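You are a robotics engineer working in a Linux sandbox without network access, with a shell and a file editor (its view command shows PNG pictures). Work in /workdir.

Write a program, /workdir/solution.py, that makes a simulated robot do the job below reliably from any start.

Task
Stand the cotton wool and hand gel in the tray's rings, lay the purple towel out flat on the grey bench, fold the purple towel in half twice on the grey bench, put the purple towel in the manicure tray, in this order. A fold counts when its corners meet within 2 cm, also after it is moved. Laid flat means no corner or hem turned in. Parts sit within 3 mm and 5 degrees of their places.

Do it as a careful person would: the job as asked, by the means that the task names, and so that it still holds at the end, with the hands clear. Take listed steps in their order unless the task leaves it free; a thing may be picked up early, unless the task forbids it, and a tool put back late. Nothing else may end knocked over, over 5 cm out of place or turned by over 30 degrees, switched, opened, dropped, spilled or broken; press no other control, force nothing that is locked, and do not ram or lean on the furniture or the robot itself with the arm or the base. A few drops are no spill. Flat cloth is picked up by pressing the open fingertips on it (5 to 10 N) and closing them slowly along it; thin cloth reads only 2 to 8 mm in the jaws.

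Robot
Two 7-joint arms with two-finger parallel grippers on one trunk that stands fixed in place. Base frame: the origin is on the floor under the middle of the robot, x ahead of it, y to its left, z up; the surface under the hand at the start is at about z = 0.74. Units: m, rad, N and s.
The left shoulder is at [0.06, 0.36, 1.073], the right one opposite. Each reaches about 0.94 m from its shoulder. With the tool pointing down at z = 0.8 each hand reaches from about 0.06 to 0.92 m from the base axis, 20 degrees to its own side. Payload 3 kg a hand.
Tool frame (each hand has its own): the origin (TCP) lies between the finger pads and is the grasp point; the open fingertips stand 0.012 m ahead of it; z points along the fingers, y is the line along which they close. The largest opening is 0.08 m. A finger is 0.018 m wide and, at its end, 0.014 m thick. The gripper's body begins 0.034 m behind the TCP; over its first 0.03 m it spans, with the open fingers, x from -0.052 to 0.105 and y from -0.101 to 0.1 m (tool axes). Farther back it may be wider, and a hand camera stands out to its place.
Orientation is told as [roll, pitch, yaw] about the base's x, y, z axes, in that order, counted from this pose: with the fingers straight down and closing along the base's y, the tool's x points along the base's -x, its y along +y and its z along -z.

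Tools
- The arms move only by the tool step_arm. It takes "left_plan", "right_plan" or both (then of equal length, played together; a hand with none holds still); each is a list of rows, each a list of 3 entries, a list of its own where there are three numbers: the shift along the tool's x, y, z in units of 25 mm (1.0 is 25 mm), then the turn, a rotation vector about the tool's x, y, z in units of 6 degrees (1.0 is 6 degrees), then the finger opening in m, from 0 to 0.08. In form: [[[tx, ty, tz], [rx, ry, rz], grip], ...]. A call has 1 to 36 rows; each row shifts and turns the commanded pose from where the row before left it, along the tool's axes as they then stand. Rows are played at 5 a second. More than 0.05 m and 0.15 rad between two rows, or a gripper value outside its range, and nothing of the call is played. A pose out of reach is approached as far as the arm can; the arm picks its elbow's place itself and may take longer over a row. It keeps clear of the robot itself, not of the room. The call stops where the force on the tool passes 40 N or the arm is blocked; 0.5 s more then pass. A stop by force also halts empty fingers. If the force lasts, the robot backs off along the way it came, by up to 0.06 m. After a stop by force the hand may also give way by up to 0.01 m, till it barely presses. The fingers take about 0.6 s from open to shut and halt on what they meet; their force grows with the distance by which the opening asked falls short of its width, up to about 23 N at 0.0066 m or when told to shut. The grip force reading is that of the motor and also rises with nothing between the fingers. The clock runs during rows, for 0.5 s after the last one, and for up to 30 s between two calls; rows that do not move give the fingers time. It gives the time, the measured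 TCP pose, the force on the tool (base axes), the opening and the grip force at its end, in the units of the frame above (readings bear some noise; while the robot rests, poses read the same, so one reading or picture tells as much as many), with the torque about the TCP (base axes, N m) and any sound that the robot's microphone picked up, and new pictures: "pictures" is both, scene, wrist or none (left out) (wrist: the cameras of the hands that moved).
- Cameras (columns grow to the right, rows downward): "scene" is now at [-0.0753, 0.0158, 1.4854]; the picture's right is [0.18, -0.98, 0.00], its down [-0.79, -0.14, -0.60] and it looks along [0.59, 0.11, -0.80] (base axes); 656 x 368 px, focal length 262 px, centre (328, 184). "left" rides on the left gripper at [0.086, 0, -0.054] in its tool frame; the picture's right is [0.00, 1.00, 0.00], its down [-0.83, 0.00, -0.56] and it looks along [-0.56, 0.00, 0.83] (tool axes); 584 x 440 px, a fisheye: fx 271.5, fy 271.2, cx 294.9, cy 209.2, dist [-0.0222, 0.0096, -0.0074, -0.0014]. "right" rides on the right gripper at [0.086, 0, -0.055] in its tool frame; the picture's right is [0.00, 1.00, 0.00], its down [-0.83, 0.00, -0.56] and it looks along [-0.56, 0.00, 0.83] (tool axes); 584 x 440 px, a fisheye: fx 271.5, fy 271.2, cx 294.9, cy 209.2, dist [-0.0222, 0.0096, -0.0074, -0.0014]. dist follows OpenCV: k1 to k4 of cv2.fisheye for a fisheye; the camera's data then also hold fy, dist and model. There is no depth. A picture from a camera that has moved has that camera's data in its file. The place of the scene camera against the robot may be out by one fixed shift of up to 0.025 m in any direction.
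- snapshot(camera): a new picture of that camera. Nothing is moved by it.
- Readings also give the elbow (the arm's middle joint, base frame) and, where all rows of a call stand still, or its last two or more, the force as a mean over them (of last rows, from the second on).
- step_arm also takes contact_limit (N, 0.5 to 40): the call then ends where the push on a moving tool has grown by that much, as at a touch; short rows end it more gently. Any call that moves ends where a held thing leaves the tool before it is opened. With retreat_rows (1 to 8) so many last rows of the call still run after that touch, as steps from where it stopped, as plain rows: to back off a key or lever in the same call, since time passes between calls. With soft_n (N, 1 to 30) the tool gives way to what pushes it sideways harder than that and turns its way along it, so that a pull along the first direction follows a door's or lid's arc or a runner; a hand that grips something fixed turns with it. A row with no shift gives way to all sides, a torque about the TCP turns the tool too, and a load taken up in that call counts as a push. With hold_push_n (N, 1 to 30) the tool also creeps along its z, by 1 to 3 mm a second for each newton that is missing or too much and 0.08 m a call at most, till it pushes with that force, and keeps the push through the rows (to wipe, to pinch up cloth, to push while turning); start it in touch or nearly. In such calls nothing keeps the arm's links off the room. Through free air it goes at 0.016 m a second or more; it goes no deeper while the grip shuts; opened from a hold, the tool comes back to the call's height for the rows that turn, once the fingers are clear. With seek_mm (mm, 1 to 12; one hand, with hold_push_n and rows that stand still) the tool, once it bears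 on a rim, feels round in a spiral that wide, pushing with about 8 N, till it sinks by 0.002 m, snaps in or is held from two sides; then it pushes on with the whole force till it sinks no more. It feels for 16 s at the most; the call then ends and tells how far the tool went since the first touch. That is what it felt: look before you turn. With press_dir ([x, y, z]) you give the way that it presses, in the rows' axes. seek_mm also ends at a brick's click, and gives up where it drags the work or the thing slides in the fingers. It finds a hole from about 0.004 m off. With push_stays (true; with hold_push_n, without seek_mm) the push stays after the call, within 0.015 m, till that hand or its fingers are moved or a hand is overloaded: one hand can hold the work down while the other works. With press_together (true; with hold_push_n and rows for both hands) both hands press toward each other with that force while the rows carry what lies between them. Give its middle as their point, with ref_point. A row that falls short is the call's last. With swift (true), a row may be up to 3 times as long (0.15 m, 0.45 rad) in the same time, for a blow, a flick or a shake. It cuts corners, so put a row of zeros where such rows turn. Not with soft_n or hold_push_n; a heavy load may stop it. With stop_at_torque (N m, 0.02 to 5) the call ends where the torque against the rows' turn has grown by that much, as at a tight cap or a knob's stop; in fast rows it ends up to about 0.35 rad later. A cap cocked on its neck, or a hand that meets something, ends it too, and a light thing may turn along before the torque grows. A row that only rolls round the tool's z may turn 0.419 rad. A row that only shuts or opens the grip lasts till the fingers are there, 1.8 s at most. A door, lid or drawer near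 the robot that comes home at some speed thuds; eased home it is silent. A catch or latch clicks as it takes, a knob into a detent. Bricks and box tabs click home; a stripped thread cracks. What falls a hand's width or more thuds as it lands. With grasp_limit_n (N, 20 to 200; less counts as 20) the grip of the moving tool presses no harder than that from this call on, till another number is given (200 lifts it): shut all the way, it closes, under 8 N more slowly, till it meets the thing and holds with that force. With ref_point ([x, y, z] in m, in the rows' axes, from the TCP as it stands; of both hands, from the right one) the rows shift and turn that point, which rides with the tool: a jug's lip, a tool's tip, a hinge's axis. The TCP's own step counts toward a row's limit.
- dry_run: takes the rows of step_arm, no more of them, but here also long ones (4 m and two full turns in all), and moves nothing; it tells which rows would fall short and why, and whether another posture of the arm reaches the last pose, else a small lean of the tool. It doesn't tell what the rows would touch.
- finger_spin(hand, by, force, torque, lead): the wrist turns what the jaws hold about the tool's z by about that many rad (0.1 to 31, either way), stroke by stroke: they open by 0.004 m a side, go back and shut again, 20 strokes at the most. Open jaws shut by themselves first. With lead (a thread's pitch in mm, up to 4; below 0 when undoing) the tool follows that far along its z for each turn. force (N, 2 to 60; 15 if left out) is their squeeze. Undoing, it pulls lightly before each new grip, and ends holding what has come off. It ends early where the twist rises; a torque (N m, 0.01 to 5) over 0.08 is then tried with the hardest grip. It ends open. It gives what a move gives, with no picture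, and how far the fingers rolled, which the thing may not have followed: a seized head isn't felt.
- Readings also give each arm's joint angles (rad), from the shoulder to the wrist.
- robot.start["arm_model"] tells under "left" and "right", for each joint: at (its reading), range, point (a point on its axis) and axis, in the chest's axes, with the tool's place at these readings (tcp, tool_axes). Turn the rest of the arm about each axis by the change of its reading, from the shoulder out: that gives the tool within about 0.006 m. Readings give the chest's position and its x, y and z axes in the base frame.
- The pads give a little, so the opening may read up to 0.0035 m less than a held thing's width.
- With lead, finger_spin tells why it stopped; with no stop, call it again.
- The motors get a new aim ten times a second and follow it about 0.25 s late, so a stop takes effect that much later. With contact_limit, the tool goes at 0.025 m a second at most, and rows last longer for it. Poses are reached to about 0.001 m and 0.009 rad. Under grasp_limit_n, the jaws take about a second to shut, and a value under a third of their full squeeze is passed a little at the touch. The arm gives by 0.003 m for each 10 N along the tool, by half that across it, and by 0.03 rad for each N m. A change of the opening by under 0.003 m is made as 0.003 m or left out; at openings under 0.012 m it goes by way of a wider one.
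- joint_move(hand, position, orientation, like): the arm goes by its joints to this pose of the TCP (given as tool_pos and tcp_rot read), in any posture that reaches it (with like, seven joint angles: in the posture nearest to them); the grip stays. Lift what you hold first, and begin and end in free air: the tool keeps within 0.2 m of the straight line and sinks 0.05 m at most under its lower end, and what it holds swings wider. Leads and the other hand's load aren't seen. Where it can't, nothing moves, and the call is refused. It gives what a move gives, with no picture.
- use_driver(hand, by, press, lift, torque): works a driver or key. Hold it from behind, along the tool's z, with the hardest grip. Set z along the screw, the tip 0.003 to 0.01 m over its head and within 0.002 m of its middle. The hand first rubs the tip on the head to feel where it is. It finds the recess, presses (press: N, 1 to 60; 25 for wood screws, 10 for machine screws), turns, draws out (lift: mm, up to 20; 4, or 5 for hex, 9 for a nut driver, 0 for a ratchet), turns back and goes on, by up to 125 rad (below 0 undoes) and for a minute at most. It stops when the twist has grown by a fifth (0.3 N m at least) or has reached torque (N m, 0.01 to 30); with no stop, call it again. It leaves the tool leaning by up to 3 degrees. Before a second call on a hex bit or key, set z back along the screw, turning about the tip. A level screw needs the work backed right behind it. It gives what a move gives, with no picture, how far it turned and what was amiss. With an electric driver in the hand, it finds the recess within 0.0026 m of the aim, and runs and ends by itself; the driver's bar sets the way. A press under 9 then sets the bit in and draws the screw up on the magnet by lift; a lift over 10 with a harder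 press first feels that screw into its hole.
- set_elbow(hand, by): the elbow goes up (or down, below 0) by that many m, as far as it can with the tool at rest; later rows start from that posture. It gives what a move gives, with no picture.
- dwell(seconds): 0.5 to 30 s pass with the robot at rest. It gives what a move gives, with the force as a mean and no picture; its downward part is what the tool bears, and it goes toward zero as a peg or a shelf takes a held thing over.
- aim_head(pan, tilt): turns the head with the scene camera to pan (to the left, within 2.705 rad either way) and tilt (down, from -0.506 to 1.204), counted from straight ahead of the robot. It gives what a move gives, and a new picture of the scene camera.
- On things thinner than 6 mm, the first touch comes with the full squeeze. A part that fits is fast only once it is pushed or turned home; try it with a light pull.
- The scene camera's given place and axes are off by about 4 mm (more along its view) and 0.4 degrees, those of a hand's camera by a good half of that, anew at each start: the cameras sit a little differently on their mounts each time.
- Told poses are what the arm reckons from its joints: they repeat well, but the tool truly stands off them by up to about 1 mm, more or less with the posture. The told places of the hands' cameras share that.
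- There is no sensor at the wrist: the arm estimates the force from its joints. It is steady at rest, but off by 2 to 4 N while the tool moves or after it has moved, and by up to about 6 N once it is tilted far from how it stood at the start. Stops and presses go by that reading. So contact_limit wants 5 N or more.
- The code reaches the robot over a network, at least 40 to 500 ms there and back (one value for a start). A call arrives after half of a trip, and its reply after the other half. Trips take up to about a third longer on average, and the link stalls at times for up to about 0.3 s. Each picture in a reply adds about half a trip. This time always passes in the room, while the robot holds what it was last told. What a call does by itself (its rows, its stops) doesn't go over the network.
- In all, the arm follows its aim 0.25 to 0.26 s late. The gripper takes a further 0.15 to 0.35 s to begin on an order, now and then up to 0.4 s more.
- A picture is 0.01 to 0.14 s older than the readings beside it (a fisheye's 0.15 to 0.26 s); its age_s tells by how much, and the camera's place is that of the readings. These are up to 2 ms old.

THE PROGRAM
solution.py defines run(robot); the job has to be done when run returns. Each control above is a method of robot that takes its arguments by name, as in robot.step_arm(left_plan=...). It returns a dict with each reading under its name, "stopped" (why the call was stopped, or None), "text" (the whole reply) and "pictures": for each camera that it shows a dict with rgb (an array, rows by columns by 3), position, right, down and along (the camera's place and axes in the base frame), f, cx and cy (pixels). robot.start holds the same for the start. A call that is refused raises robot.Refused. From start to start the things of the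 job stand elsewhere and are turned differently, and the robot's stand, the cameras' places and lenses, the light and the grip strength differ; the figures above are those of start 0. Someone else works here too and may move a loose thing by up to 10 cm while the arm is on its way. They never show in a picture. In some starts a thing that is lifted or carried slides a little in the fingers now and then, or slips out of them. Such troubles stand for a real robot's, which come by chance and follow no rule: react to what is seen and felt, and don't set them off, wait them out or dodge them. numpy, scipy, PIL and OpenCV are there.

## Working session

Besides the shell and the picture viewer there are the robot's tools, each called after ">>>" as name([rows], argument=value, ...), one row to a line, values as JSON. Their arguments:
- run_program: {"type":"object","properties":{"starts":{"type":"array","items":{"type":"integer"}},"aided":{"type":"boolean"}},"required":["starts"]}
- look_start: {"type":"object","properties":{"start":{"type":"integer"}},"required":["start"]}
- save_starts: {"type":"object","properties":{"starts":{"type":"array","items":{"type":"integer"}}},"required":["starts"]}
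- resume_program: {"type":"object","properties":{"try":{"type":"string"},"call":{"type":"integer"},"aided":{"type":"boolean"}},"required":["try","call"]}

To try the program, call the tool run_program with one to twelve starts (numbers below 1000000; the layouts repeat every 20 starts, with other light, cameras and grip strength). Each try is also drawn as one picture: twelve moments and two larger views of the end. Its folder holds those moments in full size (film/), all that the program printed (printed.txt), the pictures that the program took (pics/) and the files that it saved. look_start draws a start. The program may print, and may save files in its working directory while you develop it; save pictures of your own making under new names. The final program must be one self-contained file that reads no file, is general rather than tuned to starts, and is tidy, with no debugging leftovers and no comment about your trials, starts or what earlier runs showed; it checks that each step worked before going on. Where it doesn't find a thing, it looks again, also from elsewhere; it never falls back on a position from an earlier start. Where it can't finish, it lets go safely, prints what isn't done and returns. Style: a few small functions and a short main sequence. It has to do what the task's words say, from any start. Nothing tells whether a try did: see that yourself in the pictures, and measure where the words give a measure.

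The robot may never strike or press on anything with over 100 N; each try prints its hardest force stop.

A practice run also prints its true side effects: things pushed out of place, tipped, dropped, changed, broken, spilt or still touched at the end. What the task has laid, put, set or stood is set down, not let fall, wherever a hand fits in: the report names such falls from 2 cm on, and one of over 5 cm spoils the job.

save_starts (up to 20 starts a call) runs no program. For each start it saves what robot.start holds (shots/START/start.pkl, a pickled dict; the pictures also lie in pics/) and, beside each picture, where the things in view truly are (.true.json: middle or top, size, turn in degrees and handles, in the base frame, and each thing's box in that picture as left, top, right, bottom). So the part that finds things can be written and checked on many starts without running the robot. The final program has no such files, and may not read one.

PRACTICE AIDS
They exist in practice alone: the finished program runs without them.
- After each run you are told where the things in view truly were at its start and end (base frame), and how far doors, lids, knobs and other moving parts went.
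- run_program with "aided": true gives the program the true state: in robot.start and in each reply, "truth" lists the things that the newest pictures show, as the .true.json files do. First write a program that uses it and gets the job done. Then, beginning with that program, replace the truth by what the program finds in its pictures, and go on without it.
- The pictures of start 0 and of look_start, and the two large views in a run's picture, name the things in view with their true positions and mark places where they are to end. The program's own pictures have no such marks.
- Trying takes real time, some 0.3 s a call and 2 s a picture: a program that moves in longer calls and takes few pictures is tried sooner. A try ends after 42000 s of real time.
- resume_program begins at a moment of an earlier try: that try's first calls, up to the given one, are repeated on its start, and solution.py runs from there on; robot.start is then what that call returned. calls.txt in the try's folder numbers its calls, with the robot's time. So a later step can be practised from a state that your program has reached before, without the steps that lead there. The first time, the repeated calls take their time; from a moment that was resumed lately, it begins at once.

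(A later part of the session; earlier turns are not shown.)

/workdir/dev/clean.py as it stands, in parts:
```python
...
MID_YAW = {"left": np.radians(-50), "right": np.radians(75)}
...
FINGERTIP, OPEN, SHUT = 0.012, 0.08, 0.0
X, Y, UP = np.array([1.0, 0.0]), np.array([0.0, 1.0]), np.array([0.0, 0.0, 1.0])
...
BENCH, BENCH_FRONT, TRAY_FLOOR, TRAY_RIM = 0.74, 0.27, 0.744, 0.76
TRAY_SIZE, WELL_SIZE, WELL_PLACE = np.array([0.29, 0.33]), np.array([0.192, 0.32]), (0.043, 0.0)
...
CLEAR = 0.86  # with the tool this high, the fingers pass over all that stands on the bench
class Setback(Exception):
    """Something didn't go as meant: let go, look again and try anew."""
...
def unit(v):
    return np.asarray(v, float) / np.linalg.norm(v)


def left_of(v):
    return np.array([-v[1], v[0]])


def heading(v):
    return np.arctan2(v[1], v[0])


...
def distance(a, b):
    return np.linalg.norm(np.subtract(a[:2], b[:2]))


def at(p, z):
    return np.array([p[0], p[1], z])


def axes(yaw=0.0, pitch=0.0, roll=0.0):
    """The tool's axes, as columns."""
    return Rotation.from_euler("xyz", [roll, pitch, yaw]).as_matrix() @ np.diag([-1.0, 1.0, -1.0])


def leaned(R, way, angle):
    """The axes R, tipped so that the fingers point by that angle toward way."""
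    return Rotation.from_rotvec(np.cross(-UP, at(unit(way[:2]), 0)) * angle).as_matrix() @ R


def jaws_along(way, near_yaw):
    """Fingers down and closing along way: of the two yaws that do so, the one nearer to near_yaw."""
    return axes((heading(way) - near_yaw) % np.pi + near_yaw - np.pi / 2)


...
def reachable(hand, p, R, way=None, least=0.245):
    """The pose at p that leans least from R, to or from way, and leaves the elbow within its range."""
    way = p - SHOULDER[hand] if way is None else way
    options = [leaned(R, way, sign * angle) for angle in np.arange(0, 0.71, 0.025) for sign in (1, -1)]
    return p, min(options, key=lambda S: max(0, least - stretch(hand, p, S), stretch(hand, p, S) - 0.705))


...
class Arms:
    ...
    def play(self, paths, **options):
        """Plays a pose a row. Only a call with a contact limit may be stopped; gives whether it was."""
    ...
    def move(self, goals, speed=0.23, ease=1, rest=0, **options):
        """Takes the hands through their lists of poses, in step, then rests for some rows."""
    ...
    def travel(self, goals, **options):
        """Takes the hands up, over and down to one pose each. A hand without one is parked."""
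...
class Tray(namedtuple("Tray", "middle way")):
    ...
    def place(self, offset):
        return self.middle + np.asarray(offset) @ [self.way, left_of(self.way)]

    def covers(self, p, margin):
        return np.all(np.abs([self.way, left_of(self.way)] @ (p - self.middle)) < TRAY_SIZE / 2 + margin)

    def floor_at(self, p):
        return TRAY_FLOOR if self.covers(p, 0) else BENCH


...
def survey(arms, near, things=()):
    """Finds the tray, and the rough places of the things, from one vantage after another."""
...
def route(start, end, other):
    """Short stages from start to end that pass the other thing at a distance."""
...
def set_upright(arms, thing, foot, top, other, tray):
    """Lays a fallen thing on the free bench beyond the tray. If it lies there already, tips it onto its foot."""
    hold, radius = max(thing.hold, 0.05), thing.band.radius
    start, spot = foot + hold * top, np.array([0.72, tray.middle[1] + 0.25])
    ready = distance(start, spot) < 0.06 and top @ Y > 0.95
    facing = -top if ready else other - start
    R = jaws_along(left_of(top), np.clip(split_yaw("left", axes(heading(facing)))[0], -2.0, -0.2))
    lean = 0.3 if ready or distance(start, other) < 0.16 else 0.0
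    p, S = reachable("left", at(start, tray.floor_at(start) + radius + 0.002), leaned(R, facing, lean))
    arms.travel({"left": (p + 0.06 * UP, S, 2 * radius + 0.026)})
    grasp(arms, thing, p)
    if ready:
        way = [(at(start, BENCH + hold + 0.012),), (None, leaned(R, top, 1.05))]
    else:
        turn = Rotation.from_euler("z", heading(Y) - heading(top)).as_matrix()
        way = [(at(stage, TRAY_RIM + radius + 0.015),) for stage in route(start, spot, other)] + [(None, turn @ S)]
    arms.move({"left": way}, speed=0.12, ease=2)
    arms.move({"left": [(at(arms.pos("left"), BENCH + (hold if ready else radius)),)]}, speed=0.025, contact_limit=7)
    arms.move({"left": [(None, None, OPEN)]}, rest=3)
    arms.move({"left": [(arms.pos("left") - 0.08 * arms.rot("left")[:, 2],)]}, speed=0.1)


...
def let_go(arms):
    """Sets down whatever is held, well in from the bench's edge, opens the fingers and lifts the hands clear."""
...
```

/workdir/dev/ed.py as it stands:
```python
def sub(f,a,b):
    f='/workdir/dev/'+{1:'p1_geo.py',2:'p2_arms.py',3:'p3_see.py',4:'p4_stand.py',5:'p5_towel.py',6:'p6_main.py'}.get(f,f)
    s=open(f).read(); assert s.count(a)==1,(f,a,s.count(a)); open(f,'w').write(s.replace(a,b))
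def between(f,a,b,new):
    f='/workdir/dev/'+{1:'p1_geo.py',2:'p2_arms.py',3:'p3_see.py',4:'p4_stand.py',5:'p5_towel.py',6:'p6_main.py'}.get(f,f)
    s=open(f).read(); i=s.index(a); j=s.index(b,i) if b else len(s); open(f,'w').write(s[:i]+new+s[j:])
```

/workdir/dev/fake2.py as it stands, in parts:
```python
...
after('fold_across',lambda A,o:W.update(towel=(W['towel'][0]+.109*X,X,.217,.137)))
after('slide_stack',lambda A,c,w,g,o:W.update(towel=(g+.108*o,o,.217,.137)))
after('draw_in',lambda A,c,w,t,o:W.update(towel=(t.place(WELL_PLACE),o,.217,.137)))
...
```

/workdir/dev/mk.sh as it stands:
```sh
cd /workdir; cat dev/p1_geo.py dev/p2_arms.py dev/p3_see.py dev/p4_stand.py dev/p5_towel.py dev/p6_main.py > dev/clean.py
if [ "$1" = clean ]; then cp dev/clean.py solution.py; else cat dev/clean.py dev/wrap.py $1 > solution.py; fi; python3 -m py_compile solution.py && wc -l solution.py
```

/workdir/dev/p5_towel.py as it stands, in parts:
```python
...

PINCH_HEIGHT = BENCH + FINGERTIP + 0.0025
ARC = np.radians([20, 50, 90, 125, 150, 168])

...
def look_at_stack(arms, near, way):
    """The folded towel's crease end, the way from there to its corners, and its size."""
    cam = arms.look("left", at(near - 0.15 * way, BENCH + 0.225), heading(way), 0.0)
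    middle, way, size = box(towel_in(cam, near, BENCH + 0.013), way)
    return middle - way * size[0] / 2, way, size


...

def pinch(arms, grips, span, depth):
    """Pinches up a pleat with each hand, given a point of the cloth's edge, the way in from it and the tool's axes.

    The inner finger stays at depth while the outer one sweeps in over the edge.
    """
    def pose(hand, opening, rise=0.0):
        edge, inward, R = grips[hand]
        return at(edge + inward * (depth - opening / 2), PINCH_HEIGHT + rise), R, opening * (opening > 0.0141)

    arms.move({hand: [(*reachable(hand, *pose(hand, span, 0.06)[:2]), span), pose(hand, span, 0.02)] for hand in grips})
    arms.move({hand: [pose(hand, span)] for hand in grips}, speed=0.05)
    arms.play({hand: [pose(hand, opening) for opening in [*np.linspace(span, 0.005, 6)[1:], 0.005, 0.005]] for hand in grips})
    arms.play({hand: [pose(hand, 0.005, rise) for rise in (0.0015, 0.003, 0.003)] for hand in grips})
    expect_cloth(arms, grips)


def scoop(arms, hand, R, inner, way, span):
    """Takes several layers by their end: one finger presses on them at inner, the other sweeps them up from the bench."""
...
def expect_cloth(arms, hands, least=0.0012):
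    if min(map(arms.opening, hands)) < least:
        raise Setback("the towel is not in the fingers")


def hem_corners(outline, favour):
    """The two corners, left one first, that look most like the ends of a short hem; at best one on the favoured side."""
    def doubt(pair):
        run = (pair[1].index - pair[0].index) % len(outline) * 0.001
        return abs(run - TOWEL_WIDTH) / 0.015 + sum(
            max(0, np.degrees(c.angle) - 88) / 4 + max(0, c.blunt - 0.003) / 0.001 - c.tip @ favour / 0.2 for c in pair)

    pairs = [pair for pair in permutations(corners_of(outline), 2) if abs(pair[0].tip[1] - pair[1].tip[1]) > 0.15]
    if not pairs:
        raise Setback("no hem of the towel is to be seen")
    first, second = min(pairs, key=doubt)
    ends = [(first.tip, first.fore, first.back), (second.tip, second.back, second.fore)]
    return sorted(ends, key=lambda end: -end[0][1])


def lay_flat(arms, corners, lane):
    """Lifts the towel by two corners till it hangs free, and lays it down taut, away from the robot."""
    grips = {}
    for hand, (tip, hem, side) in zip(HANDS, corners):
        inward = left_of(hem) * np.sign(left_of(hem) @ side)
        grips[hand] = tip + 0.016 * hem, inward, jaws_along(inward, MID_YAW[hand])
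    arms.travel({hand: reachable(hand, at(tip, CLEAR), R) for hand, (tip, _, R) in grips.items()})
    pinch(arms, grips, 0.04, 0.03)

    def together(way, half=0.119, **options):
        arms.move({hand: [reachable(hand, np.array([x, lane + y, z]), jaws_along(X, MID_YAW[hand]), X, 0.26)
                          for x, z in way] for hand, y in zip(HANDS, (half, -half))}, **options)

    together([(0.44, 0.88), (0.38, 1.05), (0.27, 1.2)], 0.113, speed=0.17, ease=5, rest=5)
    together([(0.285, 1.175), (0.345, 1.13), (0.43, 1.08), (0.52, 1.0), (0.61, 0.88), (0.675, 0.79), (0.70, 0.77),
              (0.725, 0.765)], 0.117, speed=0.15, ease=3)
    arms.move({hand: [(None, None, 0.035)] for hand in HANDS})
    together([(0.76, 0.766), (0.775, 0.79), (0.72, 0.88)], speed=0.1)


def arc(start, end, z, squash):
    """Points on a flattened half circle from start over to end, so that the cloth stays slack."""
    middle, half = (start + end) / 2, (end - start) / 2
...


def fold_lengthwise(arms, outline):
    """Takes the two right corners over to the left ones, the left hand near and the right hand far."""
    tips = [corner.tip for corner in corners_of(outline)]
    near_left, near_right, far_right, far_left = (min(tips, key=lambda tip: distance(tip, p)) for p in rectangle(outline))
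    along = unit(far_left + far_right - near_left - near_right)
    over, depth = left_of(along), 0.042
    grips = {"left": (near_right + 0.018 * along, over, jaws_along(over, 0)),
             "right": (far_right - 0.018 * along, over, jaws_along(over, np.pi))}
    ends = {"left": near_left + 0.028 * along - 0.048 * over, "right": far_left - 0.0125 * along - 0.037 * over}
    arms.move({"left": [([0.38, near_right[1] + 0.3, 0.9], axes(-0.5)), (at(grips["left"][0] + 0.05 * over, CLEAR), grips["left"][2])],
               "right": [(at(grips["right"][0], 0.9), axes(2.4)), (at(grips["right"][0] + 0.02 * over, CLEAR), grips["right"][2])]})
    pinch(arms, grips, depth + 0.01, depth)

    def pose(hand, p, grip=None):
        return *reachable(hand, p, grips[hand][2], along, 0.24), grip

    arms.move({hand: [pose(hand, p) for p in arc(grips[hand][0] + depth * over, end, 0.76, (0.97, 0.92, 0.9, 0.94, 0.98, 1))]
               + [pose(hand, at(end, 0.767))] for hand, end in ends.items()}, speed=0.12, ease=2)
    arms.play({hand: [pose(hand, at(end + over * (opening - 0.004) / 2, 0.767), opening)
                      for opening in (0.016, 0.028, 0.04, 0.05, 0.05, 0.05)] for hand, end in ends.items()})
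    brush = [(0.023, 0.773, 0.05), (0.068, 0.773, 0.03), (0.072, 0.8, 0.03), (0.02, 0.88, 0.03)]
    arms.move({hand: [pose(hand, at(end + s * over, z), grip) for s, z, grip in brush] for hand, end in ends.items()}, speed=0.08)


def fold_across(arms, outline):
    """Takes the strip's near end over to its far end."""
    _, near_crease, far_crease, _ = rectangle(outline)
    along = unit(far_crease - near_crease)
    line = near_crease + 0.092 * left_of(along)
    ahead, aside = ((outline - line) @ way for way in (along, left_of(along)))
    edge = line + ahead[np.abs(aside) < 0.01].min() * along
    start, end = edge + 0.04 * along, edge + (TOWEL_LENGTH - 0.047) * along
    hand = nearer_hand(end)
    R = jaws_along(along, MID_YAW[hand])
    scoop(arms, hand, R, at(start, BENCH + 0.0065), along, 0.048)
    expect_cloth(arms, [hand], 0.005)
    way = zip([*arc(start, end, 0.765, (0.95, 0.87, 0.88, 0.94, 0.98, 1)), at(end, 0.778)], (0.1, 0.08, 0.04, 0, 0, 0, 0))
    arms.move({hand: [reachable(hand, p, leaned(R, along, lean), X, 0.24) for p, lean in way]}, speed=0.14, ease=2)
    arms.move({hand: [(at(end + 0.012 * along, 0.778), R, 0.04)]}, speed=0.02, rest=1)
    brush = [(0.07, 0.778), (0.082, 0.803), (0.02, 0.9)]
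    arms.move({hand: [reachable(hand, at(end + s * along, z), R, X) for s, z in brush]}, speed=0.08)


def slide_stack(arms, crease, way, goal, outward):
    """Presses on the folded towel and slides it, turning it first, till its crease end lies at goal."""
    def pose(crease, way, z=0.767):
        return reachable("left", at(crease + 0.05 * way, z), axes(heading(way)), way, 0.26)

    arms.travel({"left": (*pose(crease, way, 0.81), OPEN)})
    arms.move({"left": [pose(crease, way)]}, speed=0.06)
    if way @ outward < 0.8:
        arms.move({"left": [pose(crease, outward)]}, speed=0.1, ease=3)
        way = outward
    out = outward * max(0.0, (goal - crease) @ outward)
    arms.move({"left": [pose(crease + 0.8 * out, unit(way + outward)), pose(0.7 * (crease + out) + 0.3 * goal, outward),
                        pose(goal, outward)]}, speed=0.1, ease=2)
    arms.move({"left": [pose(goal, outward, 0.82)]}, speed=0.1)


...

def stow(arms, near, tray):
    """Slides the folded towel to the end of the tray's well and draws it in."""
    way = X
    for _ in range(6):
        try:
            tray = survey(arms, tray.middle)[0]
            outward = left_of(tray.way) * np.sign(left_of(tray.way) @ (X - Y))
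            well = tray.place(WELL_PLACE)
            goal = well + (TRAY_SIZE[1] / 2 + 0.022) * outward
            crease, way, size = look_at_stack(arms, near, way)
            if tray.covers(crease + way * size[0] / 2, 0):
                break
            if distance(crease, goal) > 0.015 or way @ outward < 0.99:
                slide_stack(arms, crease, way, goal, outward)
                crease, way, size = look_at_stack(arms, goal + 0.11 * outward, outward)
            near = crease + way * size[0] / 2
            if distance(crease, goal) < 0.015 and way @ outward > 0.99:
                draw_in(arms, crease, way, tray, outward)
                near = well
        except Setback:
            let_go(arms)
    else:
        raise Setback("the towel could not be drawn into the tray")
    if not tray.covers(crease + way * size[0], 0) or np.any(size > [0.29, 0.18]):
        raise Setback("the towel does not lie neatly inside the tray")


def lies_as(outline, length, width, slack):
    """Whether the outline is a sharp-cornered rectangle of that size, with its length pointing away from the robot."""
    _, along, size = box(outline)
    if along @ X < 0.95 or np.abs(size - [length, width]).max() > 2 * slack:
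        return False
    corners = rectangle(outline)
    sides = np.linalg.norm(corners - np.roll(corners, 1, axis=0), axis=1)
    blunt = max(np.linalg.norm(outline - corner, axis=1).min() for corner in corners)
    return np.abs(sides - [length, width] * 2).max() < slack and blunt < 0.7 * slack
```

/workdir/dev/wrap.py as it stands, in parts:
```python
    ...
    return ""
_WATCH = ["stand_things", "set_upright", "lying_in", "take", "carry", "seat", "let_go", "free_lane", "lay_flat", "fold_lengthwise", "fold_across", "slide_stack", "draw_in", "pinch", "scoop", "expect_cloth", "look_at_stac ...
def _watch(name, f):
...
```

```bash
cd /workdir && grep -n "^3[6-9]\|^40" runs/029_start223/calls.txt | cut -c1-200; python3 - <<'E'
exec(open('/workdir/dev/ed.py').read())
sub(5,'''PINCH_HEIGHT = BENCH + FINGERTIP + 0.0025
''','''ON_ONE_LAYER, ON_TWO_LAYERS, ON_FOUR_LAYERS = 0.0025, 0.0065, 0.0075  # heights at which fingertips press on the towel
''')
between(5,'def pinch(','def hem_corners(','''def pinch(arms, grips, span, least=0.0012):
    """Presses the open fingertips on the cloth, closes them slowly along it and checks that they hold some.

    A grip is the point at which the tips are to meet, the tool's axes, and the way in which one finger
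    sweeps up to the other; with no such way, both close in alike.
    """
    def pose(hand, opening, rise=0.0):
        point, R, sweep = grips[hand]
        return point - sweep * opening / 2 - FINGERTIP * R[:, 2] + rise * UP, R, opening * (opening > 0.0141)

    closing = [*np.linspace(span, 0.005, round(span / 0.01) + 2)[1:], 0.005, 0.005]
    arms.travel({hand: pose(hand, span, 0.03) for hand in grips})
    arms.move({hand: [pose(hand, span)] for hand in grips}, speed=0.05)
    arms.play({hand: [pose(hand, opening) for opening in closing] for hand in grips})
    arms.play({hand: [pose(hand, 0.005, rise) for rise in (0.0015, 0.003, 0.003)] for hand in grips})
    if min(map(arms.opening, grips)) < least:
        raise Setback("the towel is not in the fingers")


def edge_grip(point, inward, near_yaw):
    """The grip that sweeps one layer's edge inward, up to that point."""
    return at(point, BENCH + ON_ONE_LAYER), jaws_along(inward, near_yaw), at(inward, 0)


''')
sub(5,'''        grips[hand] = tip + 0.016 * hem, inward, jaws_along(inward, MID_YAW[hand])
    arms.travel({hand: reachable(hand, at(tip, CLEAR), R) for hand, (tip, _, R) in grips.items()})
    pinch(arms, grips, 0.04, 0.03)
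''','''        grips[hand] = edge_grip(tip + 0.016 * hem + 0.03 * inward, inward, MID_YAW[hand])
    pinch(arms, grips, 0.04)
''')
between(5,'    over, depth = left_of(along), 0.042','    arms.play({hand: [pose(hand, at(end + over','''    over = left_of(along)
    starts = {"left": near_right + 0.018 * along + 0.042 * over, "right": far_right - 0.018 * along + 0.042 * over}
    ends = {"left": near_left + 0.03 * along - 0.046 * over, "right": far_left - 0.01 * along - 0.035 * over}
    grips = {"left": edge_grip(starts["left"], over, 0), "right": edge_grip(starts["right"], over, np.pi)}

    def pose(hand, p, grip=None):
        return *reachable(hand, p, grips[hand][1], along, 0.24), grip

    arms.move({"left": [([0.38, near_right[1] + 0.3, 0.9], axes(-0.5)), (at(starts["left"], CLEAR), grips["left"][1])],
               "right": [(at(starts["right"], 0.9), axes(2.4)), (at(starts["right"], CLEAR), grips["right"][1])]})
    pinch(arms, grips, 0.052)
    arms.move({hand: [pose(hand, p) for p in arc(starts[hand], end, 0.76, (0.97, 0.92, 0.9, 0.94, 0.98, 1))]
               + [pose(hand, at(end, 0.767))] for hand, end in ends.items()}, speed=0.12, ease=2)
''')
sub(5,'''    scoop(arms, hand, R, at(start, BENCH + 0.0065), along, 0.048)
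    expect_cloth(arms, [hand], 0.005)
''','''    pinch(arms, {hand: (at(start, BENCH + ON_TWO_LAYERS), leaned(R, along, 0.1), at(along, 0.1))}, 0.048, 0.005)
''')
between(5,'def slide_stack(','def lies_as(','''def slide_stack(arms, crease, way, tray, goal, outward):
    """Presses on the folded towel beside the tray and slides it, turning it first, till its crease end lies at goal."""
    hold = next((s for s in np.arange(0.05, 0.18, 0.01) if not tray.covers(crease + s * way, 0.025)), 0.18)

    def pose(crease, way, z=0.767):
        return reachable("left", at(crease + hold * way, z), axes(heading(way)), way, 0.26)

    arms.travel({"left": (*pose(crease, way, 0.81), OPEN)})
    arms.move({"left": [pose(crease, way)]}, speed=0.06)
    if way @ outward < 0.8:
        arms.move({"left": [pose(crease, outward)]}, speed=0.1, ease=3)
        way = outward
    out = outward * max(0.0, (goal - crease) @ outward)
    arms.move({"left": [pose(crease + 0.8 * out, unit(way + outward)), pose(0.7 * (crease + out) + 0.3 * goal, outward),
                        pose(goal, outward)]}, speed=0.1, ease=2)
    arms.move({"left": [pose(goal, outward, 0.82)]}, speed=0.1)


def draw_in(arms, crease, way, tray, outward):
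    """Pleats all four layers near the crease end, draws the towel over the rim into the well and smooths the pleat out."""
    well, yaw = tray.place(WELL_PLACE), -np.pi / 2 - tray.way[0]
    point = crease + 0.066 * way + 0.005 * left_of(way)
    pinch(arms, {"left": (at(point, tray.floor_at(point) + ON_FOUR_LAYERS), jaws_along(way, yaw), 0)}, OPEN, 0.012)

    def pose(s, z, grip=None):
        return *reachable("left", at(well + s * outward, z), jaws_along(outward, yaw), outward), grip

    start = (point - well) @ outward
    way_in = [(start - 0.008, 0.8), (start - 0.03, 0.825), (-0.01, 0.812), (-0.04, 0.8), (-0.025, 0.78), (-0.02, 0.769)]
    arms.move({"left": [pose(*mark) for mark in way_in]}, speed=0.07, ease=2)
    arms.play({"left": [pose(-0.011 - opening / 2, 0.769, opening) for opening in [*np.linspace(0.018, OPEN, 9)[1:], OPEN, OPEN]]})
    arms.move({"left": [pose(-0.053, 0.81), pose(-0.05, 0.9)]}, speed=0.08)


def stow(arms, near, tray):
    """Slides the folded towel to the end of the tray's well and draws it in."""
    way = X
    for _ in range(8):
        try:
            tray = survey(arms, tray.middle)[0]
            outward = left_of(tray.way) * np.sign(left_of(tray.way) @ (X - Y))
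            goal = tray.place(WELL_PLACE) + (TRAY_SIZE[1] / 2 + 0.022) * outward
            crease, way, size = look_at_stack(arms, near, way)
            near = crease + way * size[0] / 2
            if tray.covers(near, 0) and tray.covers(crease + way * size[0], 0.01):
                return size
            if tray.covers(crease + 0.13 * way, 0) or distance(crease, goal) < 0.015 and way @ outward > 0.99:
                draw_in(arms, crease, way, tray, outward)
                near = tray.place(WELL_PLACE)
            else:
                slide_stack(arms, crease, way, tray, goal, outward)
                near, way = goal + 0.11 * outward, outward
        except Setback:
            let_go(arms)
    raise Setback("the towel could not be drawn into the tray")


''')
sub(6,'''        stow(arms, near, tray)
''','''        if np.any(stow(arms, near, tray) > [0.29, 0.18]):
            raise Setback("the towel has come unfolded")
''')
sub(4,'2 * radius + 0.026','2 * radius + 0.016')
sub(4,'''        way = [(at(stage, TRAY_RIM + radius + 0.015),) for stage in route(start, spot, other)] + [(None, turn @ S)]
''','''        stages = [start, *route(other + unit(start - other) * max(distance(start, other), 0.11), spot, other)]
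        way = [reachable("left", at(stage, TRAY_RIM + radius + 0.024), R) for stage in stages] + [(None, turn @ S)]
''')
sub('wrap.py','"pinch", "scoop", "expect_cloth", ','"pinch", ')
sub('fake2.py',"lambda A,c,w,g,o:W.update(towel=(g+","lambda A,c,w,t,g,o:W.update(towel=(g+")
E
sed -n '/^def fold_lengthwise/,/^def slide_stack/p' dev/p5_towel.py; sh dev/mk.sh; python3 dev/fake2.py | tail
```

```text
36:36 104.6 s step_arm
37:37 108.9 s step_arm
38:38 110.8 s step_arm
39:39 114.7 s step_arm
40:40 116.4 s step_arm
def fold_lengthwise(arms, outline):
    """Takes the two right corners over to the left ones, the left hand near and the right hand far."""
    tips = [corner.tip for corner in corners_of(outline)]
    near_left, near_right, far_right, far_left = (min(tips, key=lambda tip: distance(tip, p)) for p in rectangle(outline))
    along = unit(far_left + far_right - near_left - near_right)
    over = left_of(along)
    starts = {"left": near_right + 0.018 * along + 0.042 * over, "right": far_right - 0.018 * along + 0.042 * over}
    ends = {"left": near_left + 0.03 * along - 0.046 * over, "right": far_left - 0.01 * along - 0.035 * over}
    grips = {"left": edge_grip(starts["left"], over, 0), "right": edge_grip(starts["right"], over, np.pi)}

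    def pose(hand, p, grip=None):
        return *reachable(hand, p, grips[hand][1], along, 0.24), grip

    arms.move({"left": [([0.38, near_right[1] + 0.3, 0.9], axes(-0.5)), (at(starts["left"], CLEAR), grips["left"][1])],
               "right": [(at(starts["right"], 0.9), axes(2.4)), (at(starts["right"], CLEAR), grips["right"][1])]})
    pinch(arms, grips, 0.052)
    arms.move({hand: [pose(hand, p) for p in arc(starts[hand], end, 0.76, (0.97, 0.92, 0.9, 0.94, 0.98, 1))]
               + [pose(hand, at(end, 0.767))] for hand, end in ends.items()}, speed=0.12, ease=2)
    arms.play({hand: [pose(hand, at(end + over * (opening - 0.004) / 2, 0.767), opening)
                      for opening in (0.016, 0.028, 0.04, 0.05, 0.05, 0.05)] for hand, end in ends.items()})
    brush = [(0.023, 0.773, 0.05), (0.068, 0.773, 0.03), (0.072, 0.8, 0.03), (0.02, 0.88, 0.03)]
    arms.move({hand: [pose(hand, at(end + s * over, z), grip) for s, z, grip in brush] for hand, end in ends.items()}, speed=0.08)


def fold_across(arms, outline):
    """Takes the strip's near end over to its far end."""
    _, near_crease, far_crease, _ = rectangle(outline)
    along = unit(far_crease - near_crease)
    line = near_crease + 0.092 * left_of(along)
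    ahead, aside = ((outline - line) @ way for way in (along, left_of(along)))
    edge = line + ahead[np.abs(aside) < 0.01].min() * along
    start, end = edge + 0.04 * along, edge + (TOWEL_LENGTH - 0.047) * along
    hand = nearer_hand(end)
    R = jaws_along(along, MID_YAW[hand])
    pinch(arms, {hand: (at(start, BENCH + ON_TWO_LAYERS), leaned(R, along, 0.1), at(along, 0.1))}, 0.048, 0.005)
    way = zip([*arc(start, end, 0.765, (0.95, 0.87, 0.88, 0.94, 0.98, 1)), at(end, 0.778)], (0.1, 0.08, 0.04, 0, 0, 0, 0))
    arms.move({hand: [reachable(hand, p, leaned(R, along, lean), X, 0.24) for p, lean in way]}, speed=0.14, ease=2)
    arms.move({hand: [(at(end + 0.012 * along, 0.778), R, 0.04)]}, speed=0.02, rest=1)
    brush = [(0.07, 0.778), (0.082, 0.803), (0.02, 0.9)]
    arms.move({hand: [reachable(hand, at(end + s * along, z), R, X) for s, z in brush]}, speed=0.08)


def slide_stack(arms, crease, way, tray, goal, outward):
906 solution.py
seconds [195, 173, 193, 173, 169, 186, 168, 173, 173, 172, 170, 172, 170, 166, 173, 172, 171, 194, 173, 169]
```

```bash
cd /workdir && wc -l dev/p*.py && cat dev/mk.sh
```

```text
  100 dev/p1_geo.py
   87 dev/p2_arms.py
  174 dev/p3_see.py
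  207 dev/p4_stand.py
  220 dev/p5_towel.py
   47 dev/p6_main.py
   26 dev/pk.py
  861 total
cd /workdir; cat dev/p1_geo.py dev/p2_arms.py dev/p3_see.py dev/p4_stand.py dev/p5_towel.py dev/p6_main.py > dev/clean.py
if [ "$1" = clean ]; then cp dev/clean.py solution.py; else cat dev/clean.py dev/wrap.py $1 > solution.py; fi; python3 -m py_compile solution.py && wc -l solution.py
```

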